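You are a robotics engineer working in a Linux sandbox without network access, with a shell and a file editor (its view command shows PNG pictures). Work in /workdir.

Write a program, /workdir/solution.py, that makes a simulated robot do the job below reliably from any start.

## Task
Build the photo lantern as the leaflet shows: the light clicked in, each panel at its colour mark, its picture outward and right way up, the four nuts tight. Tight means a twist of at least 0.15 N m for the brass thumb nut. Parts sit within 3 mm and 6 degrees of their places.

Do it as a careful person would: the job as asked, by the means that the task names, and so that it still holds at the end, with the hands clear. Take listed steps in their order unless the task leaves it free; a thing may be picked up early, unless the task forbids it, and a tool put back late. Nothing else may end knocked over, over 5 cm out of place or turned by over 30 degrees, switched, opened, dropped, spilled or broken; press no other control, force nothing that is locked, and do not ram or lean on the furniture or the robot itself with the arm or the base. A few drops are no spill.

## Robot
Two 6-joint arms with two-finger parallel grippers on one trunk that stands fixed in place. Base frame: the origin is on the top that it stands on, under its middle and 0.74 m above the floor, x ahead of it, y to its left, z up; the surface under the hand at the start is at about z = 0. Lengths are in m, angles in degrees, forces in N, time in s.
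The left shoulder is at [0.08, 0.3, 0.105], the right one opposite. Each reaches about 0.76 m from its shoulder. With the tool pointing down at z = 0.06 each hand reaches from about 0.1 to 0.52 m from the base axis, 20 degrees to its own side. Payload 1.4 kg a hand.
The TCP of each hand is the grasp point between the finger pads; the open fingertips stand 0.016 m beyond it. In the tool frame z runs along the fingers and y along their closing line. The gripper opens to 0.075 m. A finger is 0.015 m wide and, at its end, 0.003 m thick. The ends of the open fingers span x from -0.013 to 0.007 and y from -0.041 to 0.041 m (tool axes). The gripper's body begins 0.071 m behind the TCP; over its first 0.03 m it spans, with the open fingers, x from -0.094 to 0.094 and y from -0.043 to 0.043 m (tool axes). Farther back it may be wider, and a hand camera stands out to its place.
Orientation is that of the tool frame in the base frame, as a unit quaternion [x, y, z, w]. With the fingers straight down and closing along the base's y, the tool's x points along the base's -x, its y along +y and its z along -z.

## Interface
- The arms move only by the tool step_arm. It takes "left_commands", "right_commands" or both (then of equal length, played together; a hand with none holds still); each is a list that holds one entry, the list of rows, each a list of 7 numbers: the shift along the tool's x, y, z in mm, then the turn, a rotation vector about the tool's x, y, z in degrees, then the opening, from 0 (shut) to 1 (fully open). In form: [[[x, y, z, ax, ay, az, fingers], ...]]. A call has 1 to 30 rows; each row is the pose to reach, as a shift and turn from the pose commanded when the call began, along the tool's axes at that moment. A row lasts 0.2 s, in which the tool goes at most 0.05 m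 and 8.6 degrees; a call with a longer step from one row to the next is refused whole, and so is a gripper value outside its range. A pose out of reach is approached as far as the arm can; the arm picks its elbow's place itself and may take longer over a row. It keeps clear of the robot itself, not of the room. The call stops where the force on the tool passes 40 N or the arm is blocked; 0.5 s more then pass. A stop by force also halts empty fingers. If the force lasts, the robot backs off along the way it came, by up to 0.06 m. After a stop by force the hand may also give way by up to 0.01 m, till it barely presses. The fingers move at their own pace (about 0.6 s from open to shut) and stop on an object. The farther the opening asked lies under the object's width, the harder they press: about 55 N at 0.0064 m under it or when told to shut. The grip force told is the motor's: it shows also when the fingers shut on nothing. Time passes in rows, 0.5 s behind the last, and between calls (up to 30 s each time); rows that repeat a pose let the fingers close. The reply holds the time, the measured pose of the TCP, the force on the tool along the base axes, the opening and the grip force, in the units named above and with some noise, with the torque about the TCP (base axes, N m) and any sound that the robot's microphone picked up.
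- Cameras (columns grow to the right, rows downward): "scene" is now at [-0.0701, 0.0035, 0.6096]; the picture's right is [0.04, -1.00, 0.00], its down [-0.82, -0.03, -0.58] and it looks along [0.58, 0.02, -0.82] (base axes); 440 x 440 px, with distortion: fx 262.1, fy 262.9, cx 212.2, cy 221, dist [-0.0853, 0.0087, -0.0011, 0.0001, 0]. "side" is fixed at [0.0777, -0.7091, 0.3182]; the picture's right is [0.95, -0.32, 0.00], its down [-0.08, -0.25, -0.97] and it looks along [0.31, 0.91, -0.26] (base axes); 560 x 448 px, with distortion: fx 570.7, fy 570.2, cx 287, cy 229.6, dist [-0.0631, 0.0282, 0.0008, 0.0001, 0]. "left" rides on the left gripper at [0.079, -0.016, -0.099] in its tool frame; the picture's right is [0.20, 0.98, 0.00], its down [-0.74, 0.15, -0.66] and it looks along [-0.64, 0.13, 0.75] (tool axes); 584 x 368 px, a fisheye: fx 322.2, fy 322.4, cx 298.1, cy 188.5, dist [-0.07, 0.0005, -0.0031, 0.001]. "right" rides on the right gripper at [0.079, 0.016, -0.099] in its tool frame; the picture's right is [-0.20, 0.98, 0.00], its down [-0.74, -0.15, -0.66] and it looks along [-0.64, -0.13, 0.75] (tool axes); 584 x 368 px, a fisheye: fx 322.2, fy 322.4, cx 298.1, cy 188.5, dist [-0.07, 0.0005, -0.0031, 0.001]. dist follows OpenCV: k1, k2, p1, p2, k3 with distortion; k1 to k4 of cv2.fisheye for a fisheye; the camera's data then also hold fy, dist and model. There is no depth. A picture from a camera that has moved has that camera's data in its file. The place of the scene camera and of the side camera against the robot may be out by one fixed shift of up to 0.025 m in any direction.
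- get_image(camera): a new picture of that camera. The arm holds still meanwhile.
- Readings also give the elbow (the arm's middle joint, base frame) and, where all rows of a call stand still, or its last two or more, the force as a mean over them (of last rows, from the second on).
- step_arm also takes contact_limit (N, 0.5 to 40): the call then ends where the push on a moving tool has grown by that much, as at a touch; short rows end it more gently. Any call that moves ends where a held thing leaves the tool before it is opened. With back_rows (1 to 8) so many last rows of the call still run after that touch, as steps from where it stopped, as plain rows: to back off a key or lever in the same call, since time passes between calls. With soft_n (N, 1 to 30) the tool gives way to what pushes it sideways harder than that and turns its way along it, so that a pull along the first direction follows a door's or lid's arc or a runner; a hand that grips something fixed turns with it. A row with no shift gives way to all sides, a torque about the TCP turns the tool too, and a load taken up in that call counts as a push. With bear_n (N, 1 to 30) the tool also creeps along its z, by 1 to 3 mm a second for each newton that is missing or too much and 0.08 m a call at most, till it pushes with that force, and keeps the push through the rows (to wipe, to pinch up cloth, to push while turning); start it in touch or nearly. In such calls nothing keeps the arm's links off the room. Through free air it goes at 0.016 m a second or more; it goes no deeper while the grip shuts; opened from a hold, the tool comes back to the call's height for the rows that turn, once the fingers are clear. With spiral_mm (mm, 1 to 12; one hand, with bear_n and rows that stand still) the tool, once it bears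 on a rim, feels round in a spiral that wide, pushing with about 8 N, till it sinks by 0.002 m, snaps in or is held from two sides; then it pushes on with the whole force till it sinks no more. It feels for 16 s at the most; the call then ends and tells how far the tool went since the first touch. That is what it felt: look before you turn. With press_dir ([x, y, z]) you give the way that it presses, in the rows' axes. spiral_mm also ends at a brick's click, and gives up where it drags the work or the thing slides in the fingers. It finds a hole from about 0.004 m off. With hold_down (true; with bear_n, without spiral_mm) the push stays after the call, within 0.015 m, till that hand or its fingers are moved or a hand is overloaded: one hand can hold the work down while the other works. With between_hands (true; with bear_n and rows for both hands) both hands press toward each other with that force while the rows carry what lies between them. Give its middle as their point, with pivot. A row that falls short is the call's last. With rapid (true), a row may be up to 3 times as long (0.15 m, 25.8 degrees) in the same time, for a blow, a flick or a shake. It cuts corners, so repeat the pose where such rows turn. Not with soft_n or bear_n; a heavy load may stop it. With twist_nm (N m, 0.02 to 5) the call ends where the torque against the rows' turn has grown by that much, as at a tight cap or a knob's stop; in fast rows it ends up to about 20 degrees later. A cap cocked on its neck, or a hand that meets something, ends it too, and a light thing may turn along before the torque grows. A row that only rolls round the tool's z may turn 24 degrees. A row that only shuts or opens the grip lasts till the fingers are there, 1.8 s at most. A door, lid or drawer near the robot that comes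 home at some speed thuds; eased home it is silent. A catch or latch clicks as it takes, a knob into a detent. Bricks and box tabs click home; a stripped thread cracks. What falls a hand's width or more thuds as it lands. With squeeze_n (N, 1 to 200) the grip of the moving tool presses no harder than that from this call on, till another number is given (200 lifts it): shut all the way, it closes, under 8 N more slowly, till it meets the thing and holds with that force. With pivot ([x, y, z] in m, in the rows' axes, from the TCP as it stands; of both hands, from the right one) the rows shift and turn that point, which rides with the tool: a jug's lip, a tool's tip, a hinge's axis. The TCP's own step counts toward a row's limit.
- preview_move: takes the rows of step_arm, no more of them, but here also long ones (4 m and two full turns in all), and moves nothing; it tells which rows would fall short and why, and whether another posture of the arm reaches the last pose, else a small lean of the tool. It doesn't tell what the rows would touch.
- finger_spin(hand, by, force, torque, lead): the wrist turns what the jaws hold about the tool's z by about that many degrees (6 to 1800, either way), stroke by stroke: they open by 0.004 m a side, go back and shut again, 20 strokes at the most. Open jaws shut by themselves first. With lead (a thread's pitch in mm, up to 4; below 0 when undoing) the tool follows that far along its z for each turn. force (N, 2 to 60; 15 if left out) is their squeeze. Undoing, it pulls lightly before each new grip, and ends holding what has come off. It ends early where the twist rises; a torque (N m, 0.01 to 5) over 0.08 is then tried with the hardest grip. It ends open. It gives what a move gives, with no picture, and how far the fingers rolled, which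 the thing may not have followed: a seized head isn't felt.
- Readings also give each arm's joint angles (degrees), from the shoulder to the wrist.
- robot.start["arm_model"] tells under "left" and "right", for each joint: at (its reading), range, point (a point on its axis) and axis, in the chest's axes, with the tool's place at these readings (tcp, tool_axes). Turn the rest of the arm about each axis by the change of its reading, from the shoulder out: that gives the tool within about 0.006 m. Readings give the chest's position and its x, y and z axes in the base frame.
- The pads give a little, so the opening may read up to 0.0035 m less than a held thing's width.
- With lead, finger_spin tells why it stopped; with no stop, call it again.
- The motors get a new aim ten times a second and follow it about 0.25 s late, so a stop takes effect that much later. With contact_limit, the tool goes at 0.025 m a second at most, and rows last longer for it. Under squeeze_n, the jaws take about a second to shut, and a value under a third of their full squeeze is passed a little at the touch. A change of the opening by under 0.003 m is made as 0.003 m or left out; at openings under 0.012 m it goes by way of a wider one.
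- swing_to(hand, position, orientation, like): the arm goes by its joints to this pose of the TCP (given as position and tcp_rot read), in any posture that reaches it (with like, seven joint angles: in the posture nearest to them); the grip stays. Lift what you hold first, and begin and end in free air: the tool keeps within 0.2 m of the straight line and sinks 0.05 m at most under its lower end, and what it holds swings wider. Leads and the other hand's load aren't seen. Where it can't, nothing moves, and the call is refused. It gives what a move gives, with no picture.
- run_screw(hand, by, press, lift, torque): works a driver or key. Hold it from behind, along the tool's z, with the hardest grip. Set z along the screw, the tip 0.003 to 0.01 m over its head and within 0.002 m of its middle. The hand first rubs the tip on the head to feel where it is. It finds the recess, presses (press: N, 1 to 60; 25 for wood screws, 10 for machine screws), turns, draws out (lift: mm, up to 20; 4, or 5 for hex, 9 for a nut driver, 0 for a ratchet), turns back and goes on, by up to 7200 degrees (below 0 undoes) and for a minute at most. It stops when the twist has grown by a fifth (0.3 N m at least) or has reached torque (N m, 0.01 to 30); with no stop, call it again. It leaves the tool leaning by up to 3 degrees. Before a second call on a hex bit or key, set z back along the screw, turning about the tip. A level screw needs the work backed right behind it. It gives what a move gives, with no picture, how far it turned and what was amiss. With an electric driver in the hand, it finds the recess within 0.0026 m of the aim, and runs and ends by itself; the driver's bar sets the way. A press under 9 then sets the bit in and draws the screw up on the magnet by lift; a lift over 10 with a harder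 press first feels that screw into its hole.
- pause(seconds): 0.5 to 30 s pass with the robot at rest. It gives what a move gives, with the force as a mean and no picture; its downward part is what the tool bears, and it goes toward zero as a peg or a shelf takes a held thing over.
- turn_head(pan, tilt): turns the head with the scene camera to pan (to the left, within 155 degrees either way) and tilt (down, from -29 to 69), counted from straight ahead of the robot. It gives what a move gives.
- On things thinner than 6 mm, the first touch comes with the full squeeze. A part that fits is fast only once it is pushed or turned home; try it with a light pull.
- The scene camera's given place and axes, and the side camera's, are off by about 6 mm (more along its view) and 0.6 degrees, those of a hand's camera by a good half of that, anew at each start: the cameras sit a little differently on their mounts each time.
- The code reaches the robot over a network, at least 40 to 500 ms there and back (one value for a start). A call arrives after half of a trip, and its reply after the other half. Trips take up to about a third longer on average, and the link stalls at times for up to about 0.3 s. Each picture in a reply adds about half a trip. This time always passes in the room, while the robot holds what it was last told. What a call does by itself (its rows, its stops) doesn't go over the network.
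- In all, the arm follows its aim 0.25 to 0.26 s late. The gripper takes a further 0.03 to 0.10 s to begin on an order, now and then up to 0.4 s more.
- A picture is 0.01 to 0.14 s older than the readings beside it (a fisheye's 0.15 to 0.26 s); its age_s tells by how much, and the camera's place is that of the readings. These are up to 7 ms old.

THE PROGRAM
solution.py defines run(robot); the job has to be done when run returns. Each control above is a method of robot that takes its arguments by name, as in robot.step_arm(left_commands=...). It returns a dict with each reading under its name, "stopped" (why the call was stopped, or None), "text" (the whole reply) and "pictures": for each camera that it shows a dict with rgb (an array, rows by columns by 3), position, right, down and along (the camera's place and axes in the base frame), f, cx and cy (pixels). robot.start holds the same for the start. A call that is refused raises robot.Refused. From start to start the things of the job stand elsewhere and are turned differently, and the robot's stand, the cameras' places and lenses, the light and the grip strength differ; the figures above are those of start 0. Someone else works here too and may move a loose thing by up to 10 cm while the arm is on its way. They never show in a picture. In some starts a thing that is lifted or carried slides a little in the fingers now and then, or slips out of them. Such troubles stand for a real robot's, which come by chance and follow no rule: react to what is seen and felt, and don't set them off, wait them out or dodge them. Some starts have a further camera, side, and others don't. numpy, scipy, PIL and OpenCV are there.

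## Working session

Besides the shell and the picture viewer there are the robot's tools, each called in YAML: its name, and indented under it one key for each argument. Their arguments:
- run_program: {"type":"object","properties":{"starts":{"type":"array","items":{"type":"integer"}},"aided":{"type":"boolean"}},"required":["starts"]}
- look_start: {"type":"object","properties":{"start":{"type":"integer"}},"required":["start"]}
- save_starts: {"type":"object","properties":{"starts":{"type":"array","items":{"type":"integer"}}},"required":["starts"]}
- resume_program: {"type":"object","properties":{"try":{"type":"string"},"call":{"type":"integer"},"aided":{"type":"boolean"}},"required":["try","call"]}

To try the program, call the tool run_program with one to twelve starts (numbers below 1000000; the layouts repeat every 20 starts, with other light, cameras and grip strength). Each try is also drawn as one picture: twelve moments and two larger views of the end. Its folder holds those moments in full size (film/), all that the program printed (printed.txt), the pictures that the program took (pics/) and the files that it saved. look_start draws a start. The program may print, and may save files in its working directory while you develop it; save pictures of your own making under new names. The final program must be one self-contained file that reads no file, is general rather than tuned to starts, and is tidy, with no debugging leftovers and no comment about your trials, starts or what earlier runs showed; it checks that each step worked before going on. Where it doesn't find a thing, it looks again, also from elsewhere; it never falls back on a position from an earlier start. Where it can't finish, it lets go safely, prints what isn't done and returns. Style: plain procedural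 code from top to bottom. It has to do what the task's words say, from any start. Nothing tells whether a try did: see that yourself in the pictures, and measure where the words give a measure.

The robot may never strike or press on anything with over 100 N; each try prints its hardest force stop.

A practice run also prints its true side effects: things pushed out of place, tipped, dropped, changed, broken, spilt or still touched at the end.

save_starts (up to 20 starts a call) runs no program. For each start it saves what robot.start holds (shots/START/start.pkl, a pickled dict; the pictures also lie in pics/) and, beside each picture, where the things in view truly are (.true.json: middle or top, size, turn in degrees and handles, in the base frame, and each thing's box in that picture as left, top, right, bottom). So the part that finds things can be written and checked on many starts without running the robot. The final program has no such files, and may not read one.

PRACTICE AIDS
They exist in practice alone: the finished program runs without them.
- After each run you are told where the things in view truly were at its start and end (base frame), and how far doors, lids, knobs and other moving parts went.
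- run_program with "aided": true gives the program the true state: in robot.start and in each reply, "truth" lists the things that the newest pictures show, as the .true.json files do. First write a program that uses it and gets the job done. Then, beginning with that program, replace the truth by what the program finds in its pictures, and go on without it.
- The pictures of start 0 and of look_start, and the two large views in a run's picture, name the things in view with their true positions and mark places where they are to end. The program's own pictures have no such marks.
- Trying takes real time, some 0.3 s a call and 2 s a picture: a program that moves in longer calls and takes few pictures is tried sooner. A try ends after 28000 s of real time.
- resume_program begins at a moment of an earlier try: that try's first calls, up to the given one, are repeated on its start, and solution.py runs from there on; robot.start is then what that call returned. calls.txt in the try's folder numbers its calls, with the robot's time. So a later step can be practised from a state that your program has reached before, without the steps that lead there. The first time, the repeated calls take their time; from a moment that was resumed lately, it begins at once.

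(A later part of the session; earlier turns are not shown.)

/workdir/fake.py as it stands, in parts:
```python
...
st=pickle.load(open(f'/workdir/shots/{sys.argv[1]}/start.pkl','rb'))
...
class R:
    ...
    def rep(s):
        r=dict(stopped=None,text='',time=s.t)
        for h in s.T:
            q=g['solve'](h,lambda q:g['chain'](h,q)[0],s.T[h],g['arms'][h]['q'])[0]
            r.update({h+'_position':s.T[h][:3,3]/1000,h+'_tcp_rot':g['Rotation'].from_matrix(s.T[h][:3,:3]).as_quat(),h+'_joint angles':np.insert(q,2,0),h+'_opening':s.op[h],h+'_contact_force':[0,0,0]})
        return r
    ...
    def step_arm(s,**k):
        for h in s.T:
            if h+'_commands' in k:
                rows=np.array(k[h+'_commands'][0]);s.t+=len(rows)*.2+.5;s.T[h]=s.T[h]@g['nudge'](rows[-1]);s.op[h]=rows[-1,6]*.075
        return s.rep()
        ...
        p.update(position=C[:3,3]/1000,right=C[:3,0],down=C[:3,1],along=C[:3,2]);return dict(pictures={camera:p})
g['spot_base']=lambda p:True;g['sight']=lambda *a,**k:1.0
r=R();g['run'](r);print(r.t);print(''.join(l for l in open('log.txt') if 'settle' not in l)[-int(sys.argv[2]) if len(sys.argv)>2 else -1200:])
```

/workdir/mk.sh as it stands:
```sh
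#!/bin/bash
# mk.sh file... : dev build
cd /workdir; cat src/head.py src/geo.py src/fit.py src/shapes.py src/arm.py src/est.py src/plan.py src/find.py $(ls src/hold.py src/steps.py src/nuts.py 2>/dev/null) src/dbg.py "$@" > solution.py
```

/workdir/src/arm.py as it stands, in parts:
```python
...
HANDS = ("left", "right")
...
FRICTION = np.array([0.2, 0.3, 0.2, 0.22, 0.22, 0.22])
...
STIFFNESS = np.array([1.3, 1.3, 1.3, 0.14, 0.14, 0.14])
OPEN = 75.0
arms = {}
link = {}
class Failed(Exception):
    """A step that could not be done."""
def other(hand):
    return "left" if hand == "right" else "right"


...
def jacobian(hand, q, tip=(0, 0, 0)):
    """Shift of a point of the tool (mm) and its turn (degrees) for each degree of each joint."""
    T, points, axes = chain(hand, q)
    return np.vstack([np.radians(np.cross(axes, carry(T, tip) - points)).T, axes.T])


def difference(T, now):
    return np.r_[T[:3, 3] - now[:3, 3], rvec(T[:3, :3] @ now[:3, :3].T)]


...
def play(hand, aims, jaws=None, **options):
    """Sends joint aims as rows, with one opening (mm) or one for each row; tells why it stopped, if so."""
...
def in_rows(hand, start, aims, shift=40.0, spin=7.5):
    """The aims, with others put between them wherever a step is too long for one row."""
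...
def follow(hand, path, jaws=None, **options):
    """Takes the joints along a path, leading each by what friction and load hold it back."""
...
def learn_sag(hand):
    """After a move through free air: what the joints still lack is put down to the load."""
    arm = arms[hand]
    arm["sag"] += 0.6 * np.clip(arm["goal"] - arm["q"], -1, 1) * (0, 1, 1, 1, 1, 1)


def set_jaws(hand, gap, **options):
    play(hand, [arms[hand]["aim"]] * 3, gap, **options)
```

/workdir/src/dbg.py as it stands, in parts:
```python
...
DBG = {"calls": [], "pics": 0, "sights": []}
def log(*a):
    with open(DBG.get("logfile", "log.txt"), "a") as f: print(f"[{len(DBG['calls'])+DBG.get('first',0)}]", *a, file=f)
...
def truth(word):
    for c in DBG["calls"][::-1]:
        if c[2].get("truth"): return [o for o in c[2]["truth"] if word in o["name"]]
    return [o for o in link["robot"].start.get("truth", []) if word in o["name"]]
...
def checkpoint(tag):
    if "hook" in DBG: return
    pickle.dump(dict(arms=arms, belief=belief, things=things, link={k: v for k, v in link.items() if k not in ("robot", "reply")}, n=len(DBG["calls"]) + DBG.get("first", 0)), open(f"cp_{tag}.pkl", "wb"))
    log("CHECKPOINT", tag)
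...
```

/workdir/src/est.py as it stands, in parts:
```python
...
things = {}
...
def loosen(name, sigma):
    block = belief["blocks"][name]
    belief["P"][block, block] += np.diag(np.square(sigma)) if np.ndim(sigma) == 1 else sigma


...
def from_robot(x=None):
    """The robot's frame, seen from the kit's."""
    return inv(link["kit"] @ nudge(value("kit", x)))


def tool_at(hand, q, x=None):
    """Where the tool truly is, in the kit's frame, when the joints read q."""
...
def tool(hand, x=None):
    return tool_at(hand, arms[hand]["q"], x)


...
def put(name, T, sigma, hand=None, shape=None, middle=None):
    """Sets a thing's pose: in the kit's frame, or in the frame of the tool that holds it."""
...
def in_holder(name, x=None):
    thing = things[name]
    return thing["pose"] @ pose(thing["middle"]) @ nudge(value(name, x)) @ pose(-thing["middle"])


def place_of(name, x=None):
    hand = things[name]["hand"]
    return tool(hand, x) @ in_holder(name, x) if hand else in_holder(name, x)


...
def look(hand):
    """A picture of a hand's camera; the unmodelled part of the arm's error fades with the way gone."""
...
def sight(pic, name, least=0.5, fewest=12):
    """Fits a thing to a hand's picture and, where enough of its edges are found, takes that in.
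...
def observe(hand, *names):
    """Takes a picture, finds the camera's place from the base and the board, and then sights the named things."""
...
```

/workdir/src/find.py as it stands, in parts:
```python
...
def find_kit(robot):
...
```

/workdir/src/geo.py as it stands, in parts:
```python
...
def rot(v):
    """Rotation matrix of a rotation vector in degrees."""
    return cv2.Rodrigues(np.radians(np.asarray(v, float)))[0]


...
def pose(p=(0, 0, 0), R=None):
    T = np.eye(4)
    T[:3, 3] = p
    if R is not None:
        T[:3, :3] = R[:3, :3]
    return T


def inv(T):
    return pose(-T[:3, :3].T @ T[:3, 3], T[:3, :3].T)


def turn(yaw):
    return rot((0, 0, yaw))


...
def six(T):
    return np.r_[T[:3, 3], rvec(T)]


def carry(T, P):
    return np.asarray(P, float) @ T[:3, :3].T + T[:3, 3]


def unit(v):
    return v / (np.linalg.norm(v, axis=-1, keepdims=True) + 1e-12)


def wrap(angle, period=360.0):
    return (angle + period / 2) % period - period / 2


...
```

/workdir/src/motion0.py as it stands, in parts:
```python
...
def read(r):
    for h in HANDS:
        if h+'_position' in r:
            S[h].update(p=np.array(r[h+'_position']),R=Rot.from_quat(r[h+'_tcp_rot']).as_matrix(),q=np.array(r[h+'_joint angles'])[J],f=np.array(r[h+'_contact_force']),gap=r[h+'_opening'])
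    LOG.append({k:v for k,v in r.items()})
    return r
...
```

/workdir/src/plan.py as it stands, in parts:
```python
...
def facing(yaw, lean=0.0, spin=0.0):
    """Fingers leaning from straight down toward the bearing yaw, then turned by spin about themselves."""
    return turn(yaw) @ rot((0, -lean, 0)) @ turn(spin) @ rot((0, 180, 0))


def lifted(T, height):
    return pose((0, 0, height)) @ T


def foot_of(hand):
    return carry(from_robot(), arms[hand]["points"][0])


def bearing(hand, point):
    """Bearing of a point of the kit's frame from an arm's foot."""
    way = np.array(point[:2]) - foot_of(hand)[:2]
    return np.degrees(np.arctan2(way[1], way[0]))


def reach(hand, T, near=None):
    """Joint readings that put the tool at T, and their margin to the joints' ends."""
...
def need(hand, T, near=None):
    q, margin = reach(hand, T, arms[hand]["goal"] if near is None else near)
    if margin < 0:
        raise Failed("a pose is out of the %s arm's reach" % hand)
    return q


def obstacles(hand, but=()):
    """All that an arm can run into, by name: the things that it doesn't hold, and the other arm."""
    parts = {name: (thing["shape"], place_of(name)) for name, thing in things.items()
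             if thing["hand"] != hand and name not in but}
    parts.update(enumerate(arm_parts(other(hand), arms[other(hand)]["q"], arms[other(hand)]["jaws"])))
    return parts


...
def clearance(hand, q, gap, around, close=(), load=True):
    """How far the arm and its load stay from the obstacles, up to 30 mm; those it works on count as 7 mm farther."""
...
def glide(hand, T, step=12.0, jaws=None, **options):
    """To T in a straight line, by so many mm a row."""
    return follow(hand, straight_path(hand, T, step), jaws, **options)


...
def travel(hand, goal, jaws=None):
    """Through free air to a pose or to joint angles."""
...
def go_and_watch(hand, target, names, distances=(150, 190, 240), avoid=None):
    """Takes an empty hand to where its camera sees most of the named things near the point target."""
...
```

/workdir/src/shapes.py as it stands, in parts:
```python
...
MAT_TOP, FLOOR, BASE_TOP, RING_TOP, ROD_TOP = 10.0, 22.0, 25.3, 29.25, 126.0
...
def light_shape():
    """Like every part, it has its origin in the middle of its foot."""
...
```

```bash
cd /workdir && sed -i 's/ \* (0, 1, 1, 1, 1, 1)$//' src/arm.py && cat > src/hold.py <<'E'
# ---------------------------------------------------------------- picking up and fitting in

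PAD = np.array([-2.0, 0.0, 7.5])
HOVER = 3.5
SLIDE = np.array([1.0, 0.1, 1.0, 0.15, 1.5, 0.15])


def grip(point, yaw, lean):
    """The tool's pose, in a part's frame, with its pads at point."""
    return pose(point, facing(yaw, lean)) @ pose(-PAD)


def choose_grip(name, options, gap, rise, fall, close, wanted=9.0):
    """The first of the options (hand, grip, goal) that has reach and room at both ends, or else the best."""
    start = place_of(name)
    around = {key: part for key, part in obstacles("left").items() if isinstance(key, str)}
    best = (0.25, None)
    for hand, G, goal in options:
        stops = [start @ G, goal @ G, lifted(goal @ G, fall), lifted(start @ G, rise),
                 lifted(goal @ G, fall / 2), lifted(start @ G, rise / 2)]
        score, joints = 1.0, []
        for T in stops:
            q, margin = reach(hand, T)
            joints.append(q)
            score = min(score, margin / 5)
            if score <= best[0]:
                break
        for q in joints:
            if score > best[0]:
                score = min(score, clearance(hand, q, gap, around, (name, *close)) / wanted)
        if score > best[0]:
            best = (score, (hand, G, goal))
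            if score >= 1:
                break
    if best[1] is None:
        raise Failed("no way was found to hold the %s" % name)
    log("grip", name, best[0], best[1][0], "fingers", (start @ best[1][1])[:3, 2], best[1][1][:3, 3])  #DBG
    return best[1]


def in_tool_axes(name, sigma):
    """The covariance of a held thing's pose whose spread is given along the tool's axes."""
    R = np.kron(np.eye(2), things[name]["pose"][:3, :3])
    return R.T @ np.diag(np.square(sigma)) @ R


def take_hold(hand, name, point, flat):
    """Notes a thing as held at its point: the pads centre it and square it to themselves."""
    X = inv(tool(hand)) @ place_of(name)
    across = X[1, :3]
    if flat:
        k = np.abs(across).argmax()
        squared = np.eye(3)[k] * np.sign(across[k])
    else:
        squared = unit(across * (1, 1, 0))
    R = X[:3, :3] @ rot(np.degrees(np.cross(squared, across)))
    log("   held at", carry(X, point), "gap", arms[hand]["gap"], np.degrees(np.cross(squared, across)))  #DBG
    put(name, pose(carry(X, point) * (1, 0, 1), R) @ pose(-np.array(point)), np.zeros(6), hand, middle=point)
    loosen(name, in_tool_axes(name, (0.6, 0.25, 0.6, 0.4, 0.8, 0.4 if flat else 1.0)))
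    things[name]["width"] = arms[hand]["gap"]


def pick(hand, name, G, width, rise, doubt, flat, spare=14.0):
    """Grips a thing, looking at it from above and again between the fingers; False if it isn't got."""
    above = need(hand, lifted(place_of(name) @ G, rise), reach(hand, place_of(name) @ G)[0])
    around = obstacles(hand)
    wide = [gap for gap in (OPEN, (OPEN + width + spare) / 2) if clearance(hand, above, gap, around, [name]) > 10]
    travel(hand, above, (wide + [width + spare])[0])
    loosen(name, doubt)
    if not observe(hand, name)[0]:
        return False
    glide(hand, lifted(place_of(name) @ G, rise), jaws=width + spare)
    blocked = glide(hand, place_of(name) @ G, 7)
    log("   arrived", difference(place_of(name) @ G, tool(hand)))  #DBG
    if not blocked and np.linalg.norm(difference(place_of(name) @ G, tool(hand))[:3]) < 4:
        learn_sag(hand)
        loosen(name, np.array(doubt) / 3)
        if sight(look(hand), name) != 0:
            glide(hand, place_of(name) @ G)
            set_jaws(hand, 0)
            if width - 4.5 < arms[hand]["gap"] < width + 1.5 and arms[hand]["gap"] > 0.4:
                take_hold(hand, name, carry(G, PAD), flat)
                return True
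            log("   bad gap", arms[hand]["gap"])  #DBG
            set_jaws(hand, width + spare)
    glide(hand, lifted(tool_at(hand, arms[hand]["goal"]), rise))
    return False


def holding(name, T):
    """The tool's pose that puts the held thing at T."""
    return T @ inv(in_holder(name))


def still_held(name):
    gap, width = arms[things[name]["hand"]]["gap"], things[name]["width"]
    return gap > max(width - 3, width / 2)


def measure_held(name, others, slide=1.0):
    """Looks at the held thing, and at the things it is to meet, with both cameras."""
    hand = things[name]["hand"]
    for scale in (slide, 5.0):
        loosen(name, in_tool_axes(name, SLIDE * scale))
        shares = [observe(h, *others, name)[-1] for h in (hand, other(hand))]
        if any(shares):
            return True
    return False


def ramp_to(hand, q, gain):
    """Comes down to q the same way each time, so that friction leaves the same lag, and learns that lag."""
    arm = arms[hand]
    rise = jacobian(hand, q)[2]
    ways = np.where(np.abs(rise) > 0.4, np.sign(rise), 1)
    aim = q + arm["sag"] - ways * FRICTION
    aims = [aim + ways * (0.8, 1, 1, 0.9, 0.9, 0.9) * k for k in (1, 1, 1, 0.75, 0.5, 0.25, 0)]
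    arm["goal"] = q
    play(hand, in_rows(hand, arm["aim"], np.clip(aims, arm["limits"][:, 0] + 0.2, arm["limits"][:, 1] - 0.2)))
    arm["sag"] += gain * np.clip(q - arm["q"], -0.8, 0.8)


def sink(name, goal, points, tolerance, depth, others):
    """Brings points of the held thing just over their places at goal(), and lowers it by the shoulder alone.

    The other joints stay stuck where they are, so the thing comes down where it was measured.
    Returns how far it went in."""
    hand = things[name]["hand"]
    arm = arms[hand]
    points = np.array(points, float)
    shoulder = np.eye(6)[1]
    for n in range(18):
        q = need(hand, holding(name, goal()))
        shoulder_up = shoulder / jacobian(hand, q, carry(in_holder(name), points[0]))[2, 1]
        ramp_to(hand, q + shoulder_up * (HOVER + 2 * (n == 0)), max(0.8 / (1 + 0.4 * n), 0.25))
        if n == 1:
            measure_held(name, others, 0.2)
        down = tool_at(hand, arm["q"] + shoulder * (q - arm["q"])) @ in_holder(name)
        miss = (carry(down, points) - carry(goal(), points)) @ goal()[:3, :2]
        log("   home", n, miss.ravel(), "z", (carry(place_of(name), points[0]) - carry(goal(), points[0]))[2].round(1))  #DBG
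        if n and (np.abs(miss) < np.array(tolerance) * (1 + n / 16)).all():
            break
    height = (carry(place_of(name), points[0]) - carry(goal(), points[0]))[2]
    arm["goal"] = arm["q"] - shoulder_up * (height + depth)
    play(hand, [arm["aim"] - shoulder_up * (height + depth) * k for k in (0.2, 0.4, 0.6, 0.8, 1, 1)])
    off = carry(place_of(name), points[0]) - carry(goal(), points[0])
    log("   sank", off, arm["force"])  #DBG
    return -off[2] if np.hypot(off[0], off[1]) < 3 else 0.0


def wiggle(name, T, size, spin):
    """Circles the held thing's aim round T, so that it can fall into a hole that it stands on."""
    hand = things[name]["hand"]
    path = [arms[hand]["goal"]]
    for k in range(19):
        r, a = min(1, (k + 1) / 4, (18 - k) / 5), k * np.pi / 3.5
        shaken = pose(T[:3, 3] + r * size * np.array([np.cos(a), np.sin(a), 0]),
                      turn(r * spin * np.sin(0.6 * a)) @ T[:3, :3])
        path.append(need(hand, holding(name, shaken), path[-1]))
    follow(hand, path[1:])


def lower(name, T, slack=1.2, step=7.0):
    """Lowers a held thing, which is guided, to T; wiggles it where it hangs. True if it gets there."""
    hand = things[name]["hand"]
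    stuck = 0
    while stuck < 4:
        above = place_of(name)[2, 3] - T[2, 3]
        level = max(above - (14 if stuck else 32), 0)
        glide(hand, holding(name, lifted(T, level - 2.5)), step)
        if place_of(name)[2, 3] - T[2, 3] - level > slack:
            stuck += 1
            wiggle(name, lifted(T, max(place_of(name)[2, 3] - T[2, 3] - 5, -3)), 1.5 + stuck, 1.0 + stuck)
        log("   lower", level, difference(place_of(name), T), arms[hand]["force"], stuck)  #DBG
        if place_of(name)[2, 3] - T[2, 3] < slack:
            return True
    return False


def press(hand, tip, force, rows=6):
    """Leans the joints' aims off their places so that a point of the tool pushes straight down with force."""
    arm = arms[hand]
    torques = np.degrees(jacobian(hand, arm["q"], tip)[2]) * -force / 1000
    aim = np.clip(arm["q"] + arm["sag"] + torques / STIFFNESS, arm["limits"][:, 0] + 0.2, arm["limits"][:, 1] - 0.2)
    arm["goal"] = arm["q"].copy()
    return play(hand, in_rows(hand, arm["aim"], np.linspace(arm["aim"], aim, rows + 1)[1:]))


def ease(hand):
    """Takes the aims back to where the joints are, so that the hand pushes on nothing."""
    arm = arms[hand]
    arm["goal"] = arm["q"].copy()
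    play(hand, in_rows(hand, arm["aim"], np.linspace(arm["aim"], arm["q"] + arm["sag"], 4)[1:]))


def let_go(name, sigma, rise, spare=10.0):
    """Opens the fingers a little and draws them off upward."""
    hand = things[name]["hand"]
    ease(hand)
    put(name, place_of(name), sigma)
    set_jaws(hand, things[name]["width"] + spare)
    glide(hand, lifted(tool(hand), rise), 9)


E
cat > src/exp5.py <<'E'
def rough(word):
    return [carry(from_robot(), np.array(o['centre'])*1000) for o in truth(word)]
def main(robot):
    find_kit(robot)
    checkpoint('kit')
    c=rough('puck')[0]
    put('light',pose((c[0],c[1],10)),(3,3,.3,.3,.3,.1),shape=light_shape(),middle=(0,0,12))
    D=pose((0,0,BASE_TOP))
    options=[]
    for lean in (15,22,30,38):
        for hand in sorted(HANDS,key=lambda h:np.linalg.norm(foot_of(h)-c)):
            for end in range(-180,180,15):
                if abs(wrap(end-bearing(hand,(0,0))))<80:
                    for yaw in bearing(hand,c)+np.array([0,-40,40]):
                        options.append((hand,grip((0,0,13),yaw,lean),D@pose((0,0,0),turn(end-yaw))))
    t=time.time()
    hand,G,D=choose_grip('light',options,44+8,35,105,('board','base'))
    log('chosen',time.time()-t,(D@G)[:3,2])
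    log('pick',pick(hand,'light',G,44,35,(3,3,.2,.2,.2,.1),False))
    glide(hand,lifted(tool(hand),35))
    travel(hand,holding('light',lifted(D,105)))
    glide(hand,holding('light',lifted(D,20)))
    go_and_watch(other(hand),(0,0,40),['light','base'])
    measure_held('light',[])
    checkpoint('over')
    for k in range(3):
        d=sink('light',lambda:lifted(D,RING_TOP-BASE_TOP),[(0,0,0)],(.3,.3),5,[])
        if d>2:break
        wiggle('light',lifted(D,-1),3,0)
        log('wiggled',difference(place_of('light'),D))
        if place_of('light')[2,3]<BASE_TOP+2:break
    checkpoint('sunk')
    for f in (4,8,12,16,20,25,30):
        press(hand,carry(in_holder('light'),(0,0,0)),f,3)
        log('press',f,difference(place_of('light'),D),arms[hand]['force'],arms[hand]['torque'],arms[hand]['aim']-arms[hand]['q'])
        if 'click' in link['heard']:break
    let_go('light',(1,1,2,1,1,.1),100,7)
    observe(other(hand),'light');observe(hand,'light');log('light',six(place_of('light')))
    checkpoint('light')
E
./mk.sh src/exp5.py
python3 - <<'E'
s=open('/workdir/fake.py').read()
s=s.replace("g['spot_base']=","import json;st['truth']=json.load(open(f'/workdir/shots/{sys.argv[1]}/pics/000_scene.true.json'))['things']\ng['spot_base']=")
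s=s.replace("h+'_contact_force':[0,0,0]","h+'_contact_force':[0,0,0],h+'_ft_torque':[0,0,0]")
s=s.replace("s.op[h]=rows[-1,6]*.075","s.op[h]=rows[-1,6]*.075 if rows[-1,6]>0 else s.op[h]-.014 if s.w.get(h,1)>0 else s.op[h];s.w[h]=rows[-1,6];assert len(rows)<=30 and np.linalg.norm(np.diff(np.vstack([np.zeros(7),rows]),axis=0)[:,3:6],axis=1).max()<(25 if k.get('rapid') else 8.6)").replace("s.t=0","s.t=0;s.w={}")
s=s.replace("if 'settle' not in l","if 'home' not in l")
open('/workdir/fake.py','w').write(s)
E
time OMP_NUM_THREADS=1 python3 fake.py 0 4000
```

```text
66.00000000000003
[0] kit in scene 3.2106173 [356.  32.   0.   0.   0.   0.]
[4]    fingers left 0.9444444444444444 68 [ 3.28  5.2  -4.29 -0.12 -0.01  0.05]
[4]    route left [0, 4] 0
[6]    route left [0, 4] 0
[8]    route left [0, 4] 0
[10]    route left [0, 4] 0
[12] calibrated left 4 [-3.26 -5.03  4.21  0.12  0.01 -0.04] [0. 0. 0. 0. 0. 0.] [0. 0. 0. 0. 0. 0.] [0. 0. 0. 0. 0. 0.]
[12]    route left [0, 4] 0
[13]    fingers right 0.9861111111111112 71 [ 0.27  3.93 -0.36 -0.2   0.09  0.06]
[13]    route right [0, 4] 0
[15]    route right [0, 4] 0
[17]    route right [0, 4] 0
[19]    route right [0, 4] 0
[21] calibrated right 4 [-0.1  -3.66  0.53  0.19 -0.08 -0.05] [0. 0. 0. 0. 0. 0.] [0. 0. 0. 0. 0. 0.] [0. 0. 0. 0. 0. 0.]
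[21]    route right [0, 4] 0
[22] CHECKPOINT kit
[22] grip light 1.0 left fingers [ 0.33 -0.19 -0.93] [-4.05  2.31 19.2 ]
[22] chosen 1.0607550144195557 [ 0.19 -0.32 -0.93]
[22]    route left [0, 5, 4] 0
[26]    arrived [ 0.29  0.17  1.17 -0.2  -0.04 -0.01]
[29]    held at [-2.48  0.28  6.68] gap 44.0 [ 0.13 -0.07  0.  ]
[29] pick True
[30]    route left [0, 3, 4] 0
[32]    watch right ['light', 'base'] 0.0 ()
[34] CHECKPOINT over
[40]    sank [-0.65  0.85 -4.89] [0 0 0]
[40] CHECKPOINT sunk
[41] press 4 [ -8.56   8.91 -11.15   2.57   2.6    0.3 ] [0 0 0] [0 0 0] [ 0.01 -0.04  0.04 -0.   -0.02 -0.03]
[42] press 8 [-24.37  24.17 -31.22   6.63   6.43   0.54] [0 0 0] [0 0 0] [ 0.01 -0.04  0.04 -0.   -0.02 -0.03]
[43] press 12 [-41.84  40.72 -56.48  11.08  10.51   0.57] [0 0 0] [0 0 0] [ 0.01 -0.04  0.04 -0.   -0.02 -0.03]
[44] press 16 [-54.6   53.12 -85.69  14.42  13.34   0.43] [0 0 0] [0 0 0] [ 0.01 -0.03  0.04 -0.01 -0.01 -0.03]
[45] press 20 [ -61.27   59.7  -119.89   16.06   14.47    0.08] [0 0 0] [0 0 0] [ 0.01 -0.03  0.04 -0.01 -0.01 -0.03]
[46] press 25 [ -65.64   63.51 -160.66   16.45   14.48   -0.42] [0 0 0] [0 0 0] [ 0.01 -0.03  0.04 -0.01 -0.01 -0.03]
[47] press 30 [ -71.32   67.81 -205.94   16.13   13.94   -1.03] [0 0 0] [0 0 0] [ 0.02 -0.03  0.04 -0.02 -0.01 -0.03]
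[52] light [ -68.96   65.14 -179.25   11.98   17.25  -30.96]
[52] CHECKPOINT light

real	0m5.473s
user	0m4.129s
sys	0m0.158s
```

```bash
cd /workdir && ls -la . src && wc -l src/*.py
```

```text
.:
total 928
drwxr-xr-x  8 agent agent   4096 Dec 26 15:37 .
drwxr-xr-x 22 root  root    4096 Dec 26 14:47 ..
-rw-r--r--  1 agent agent   4274 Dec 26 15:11 ba1.py
-rw-r--r--  1 agent agent   2021 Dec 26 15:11 ba2.py
-rw-r--r--  1 agent agent   1198 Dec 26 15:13 ba3.py
-rw-r--r--  1 agent agent 736305 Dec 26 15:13 cal4.pkl
-rw-r--r--  1 agent agent   1629 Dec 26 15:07 dev.py
-rw-r--r--  1 agent agent   1940 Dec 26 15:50 fake.py
-rw-r--r--  1 agent agent   1931 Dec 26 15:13 kcal.py
-rw-r--r--  1 agent agent   1176 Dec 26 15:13 kcal2.py
-rw-r--r--  1 agent agent   1903 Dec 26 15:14 kcal3.py
-rw-r--r--  1 agent agent   1803 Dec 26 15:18 kcal4.py
-rw-r--r--  1 agent agent   2279 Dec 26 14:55 kin.py
-rwxr-xr-x  1 agent agent    236 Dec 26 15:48 mk.sh
-rw-r--r--  1 agent agent   2336 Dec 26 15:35 par.py
drwxr-xr-x  2 agent agent   4096 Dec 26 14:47 pics
-rw-r--r--  1 agent agent   1221 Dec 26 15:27 replay.py
drwxr-xr-x 13 agent agent   4096 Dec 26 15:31 runs
drwxr-xr-x 22 agent agent   4096 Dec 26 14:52 shots
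-rw-r--r--  1 agent agent  65707 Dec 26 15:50 solution.py
drwxr-xr-x  2 agent agent   4096 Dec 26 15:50 src
drwxr-xr-x  3 agent agent   4096 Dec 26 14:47 start0
-rw-r--r--  1 agent agent   1047 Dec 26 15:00 t1.py
-rw-r--r--  1 agent agent    284 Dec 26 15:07 t2.py
-rw-r--r--  1 agent agent    243 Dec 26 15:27 t3.py
-rw-r--r--  1 agent agent    551 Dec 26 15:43 t4.py
-rw-r--r--  1 agent agent    461 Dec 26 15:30 t5.py
-rw-r--r--  1 agent agent    381 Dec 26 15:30 t6.py
-rw-r--r--  1 agent agent    394 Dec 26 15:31 t7.py
-rw-r--r--  1 agent agent   1720 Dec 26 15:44 t8.py
-rw-r--r--  1 agent agent   4040 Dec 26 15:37 t9.py
-rw-r--r--  1 agent agent    828 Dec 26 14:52 tools_dump.py
-rw-r--r--  1 agent agent    879 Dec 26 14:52 tools_dump2.py
drwxr-xr-x  2 agent agent   4096 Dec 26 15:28 view
-rw-r--r--  1 agent agent   1713 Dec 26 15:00 vis0.py

src:
total 116
drwxr-xr-x 2 agent agent  4096 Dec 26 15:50 .
drwxr-xr-x 8 agent agent  4096 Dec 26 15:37 ..
-rw-r--r-- 1 agent agent  6673 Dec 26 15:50 arm.py
-rw-r--r-- 1 agent agent  2043 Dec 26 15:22 dbg.py
-rw-r--r-- 1 agent agent  8089 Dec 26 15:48 est.py
-rw-r--r-- 1 agent agent  1423 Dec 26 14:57 exp1.py
-rw-r--r-- 1 agent agent  1210 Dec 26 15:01 exp2.py
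-rw-r--r-- 1 agent agent  2103 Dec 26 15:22 exp3.py
-rw-r--r-- 1 agent agent  1250 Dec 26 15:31 exp4.py
-rw-r--r-- 1 agent agent  1851 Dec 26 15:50 exp5.py
-rw-r--r-- 1 agent agent  5704 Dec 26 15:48 find.py
-rw-r--r-- 1 agent agent 13800 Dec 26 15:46 fit.py
-rw-r--r-- 1 agent agent  2923 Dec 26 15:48 geo.py
-rw-r--r-- 1 agent agent   153 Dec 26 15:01 head.py
-rw-r--r-- 1 agent agent  9019 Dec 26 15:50 hold.py
-rw-r--r-- 1 agent agent  3806 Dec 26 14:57 motion0.py
-rw-r--r-- 1 agent agent  8613 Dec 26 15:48 plan.py
-rw-r--r-- 1 agent agent  6839 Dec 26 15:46 shapes.py
  162 src/arm.py
   36 src/dbg.py
  208 src/est.py
   27 src/exp1.py
   23 src/exp2.py
   40 src/exp3.py
   22 src/exp4.py
   39 src/exp5.py
  116 src/find.py
  293 src/fit.py
   92 src/geo.py
    5 src/head.py
  204 src/hold.py
   75 src/motion0.py
  202 src/plan.py
  164 src/shapes.py
 1708 total
```

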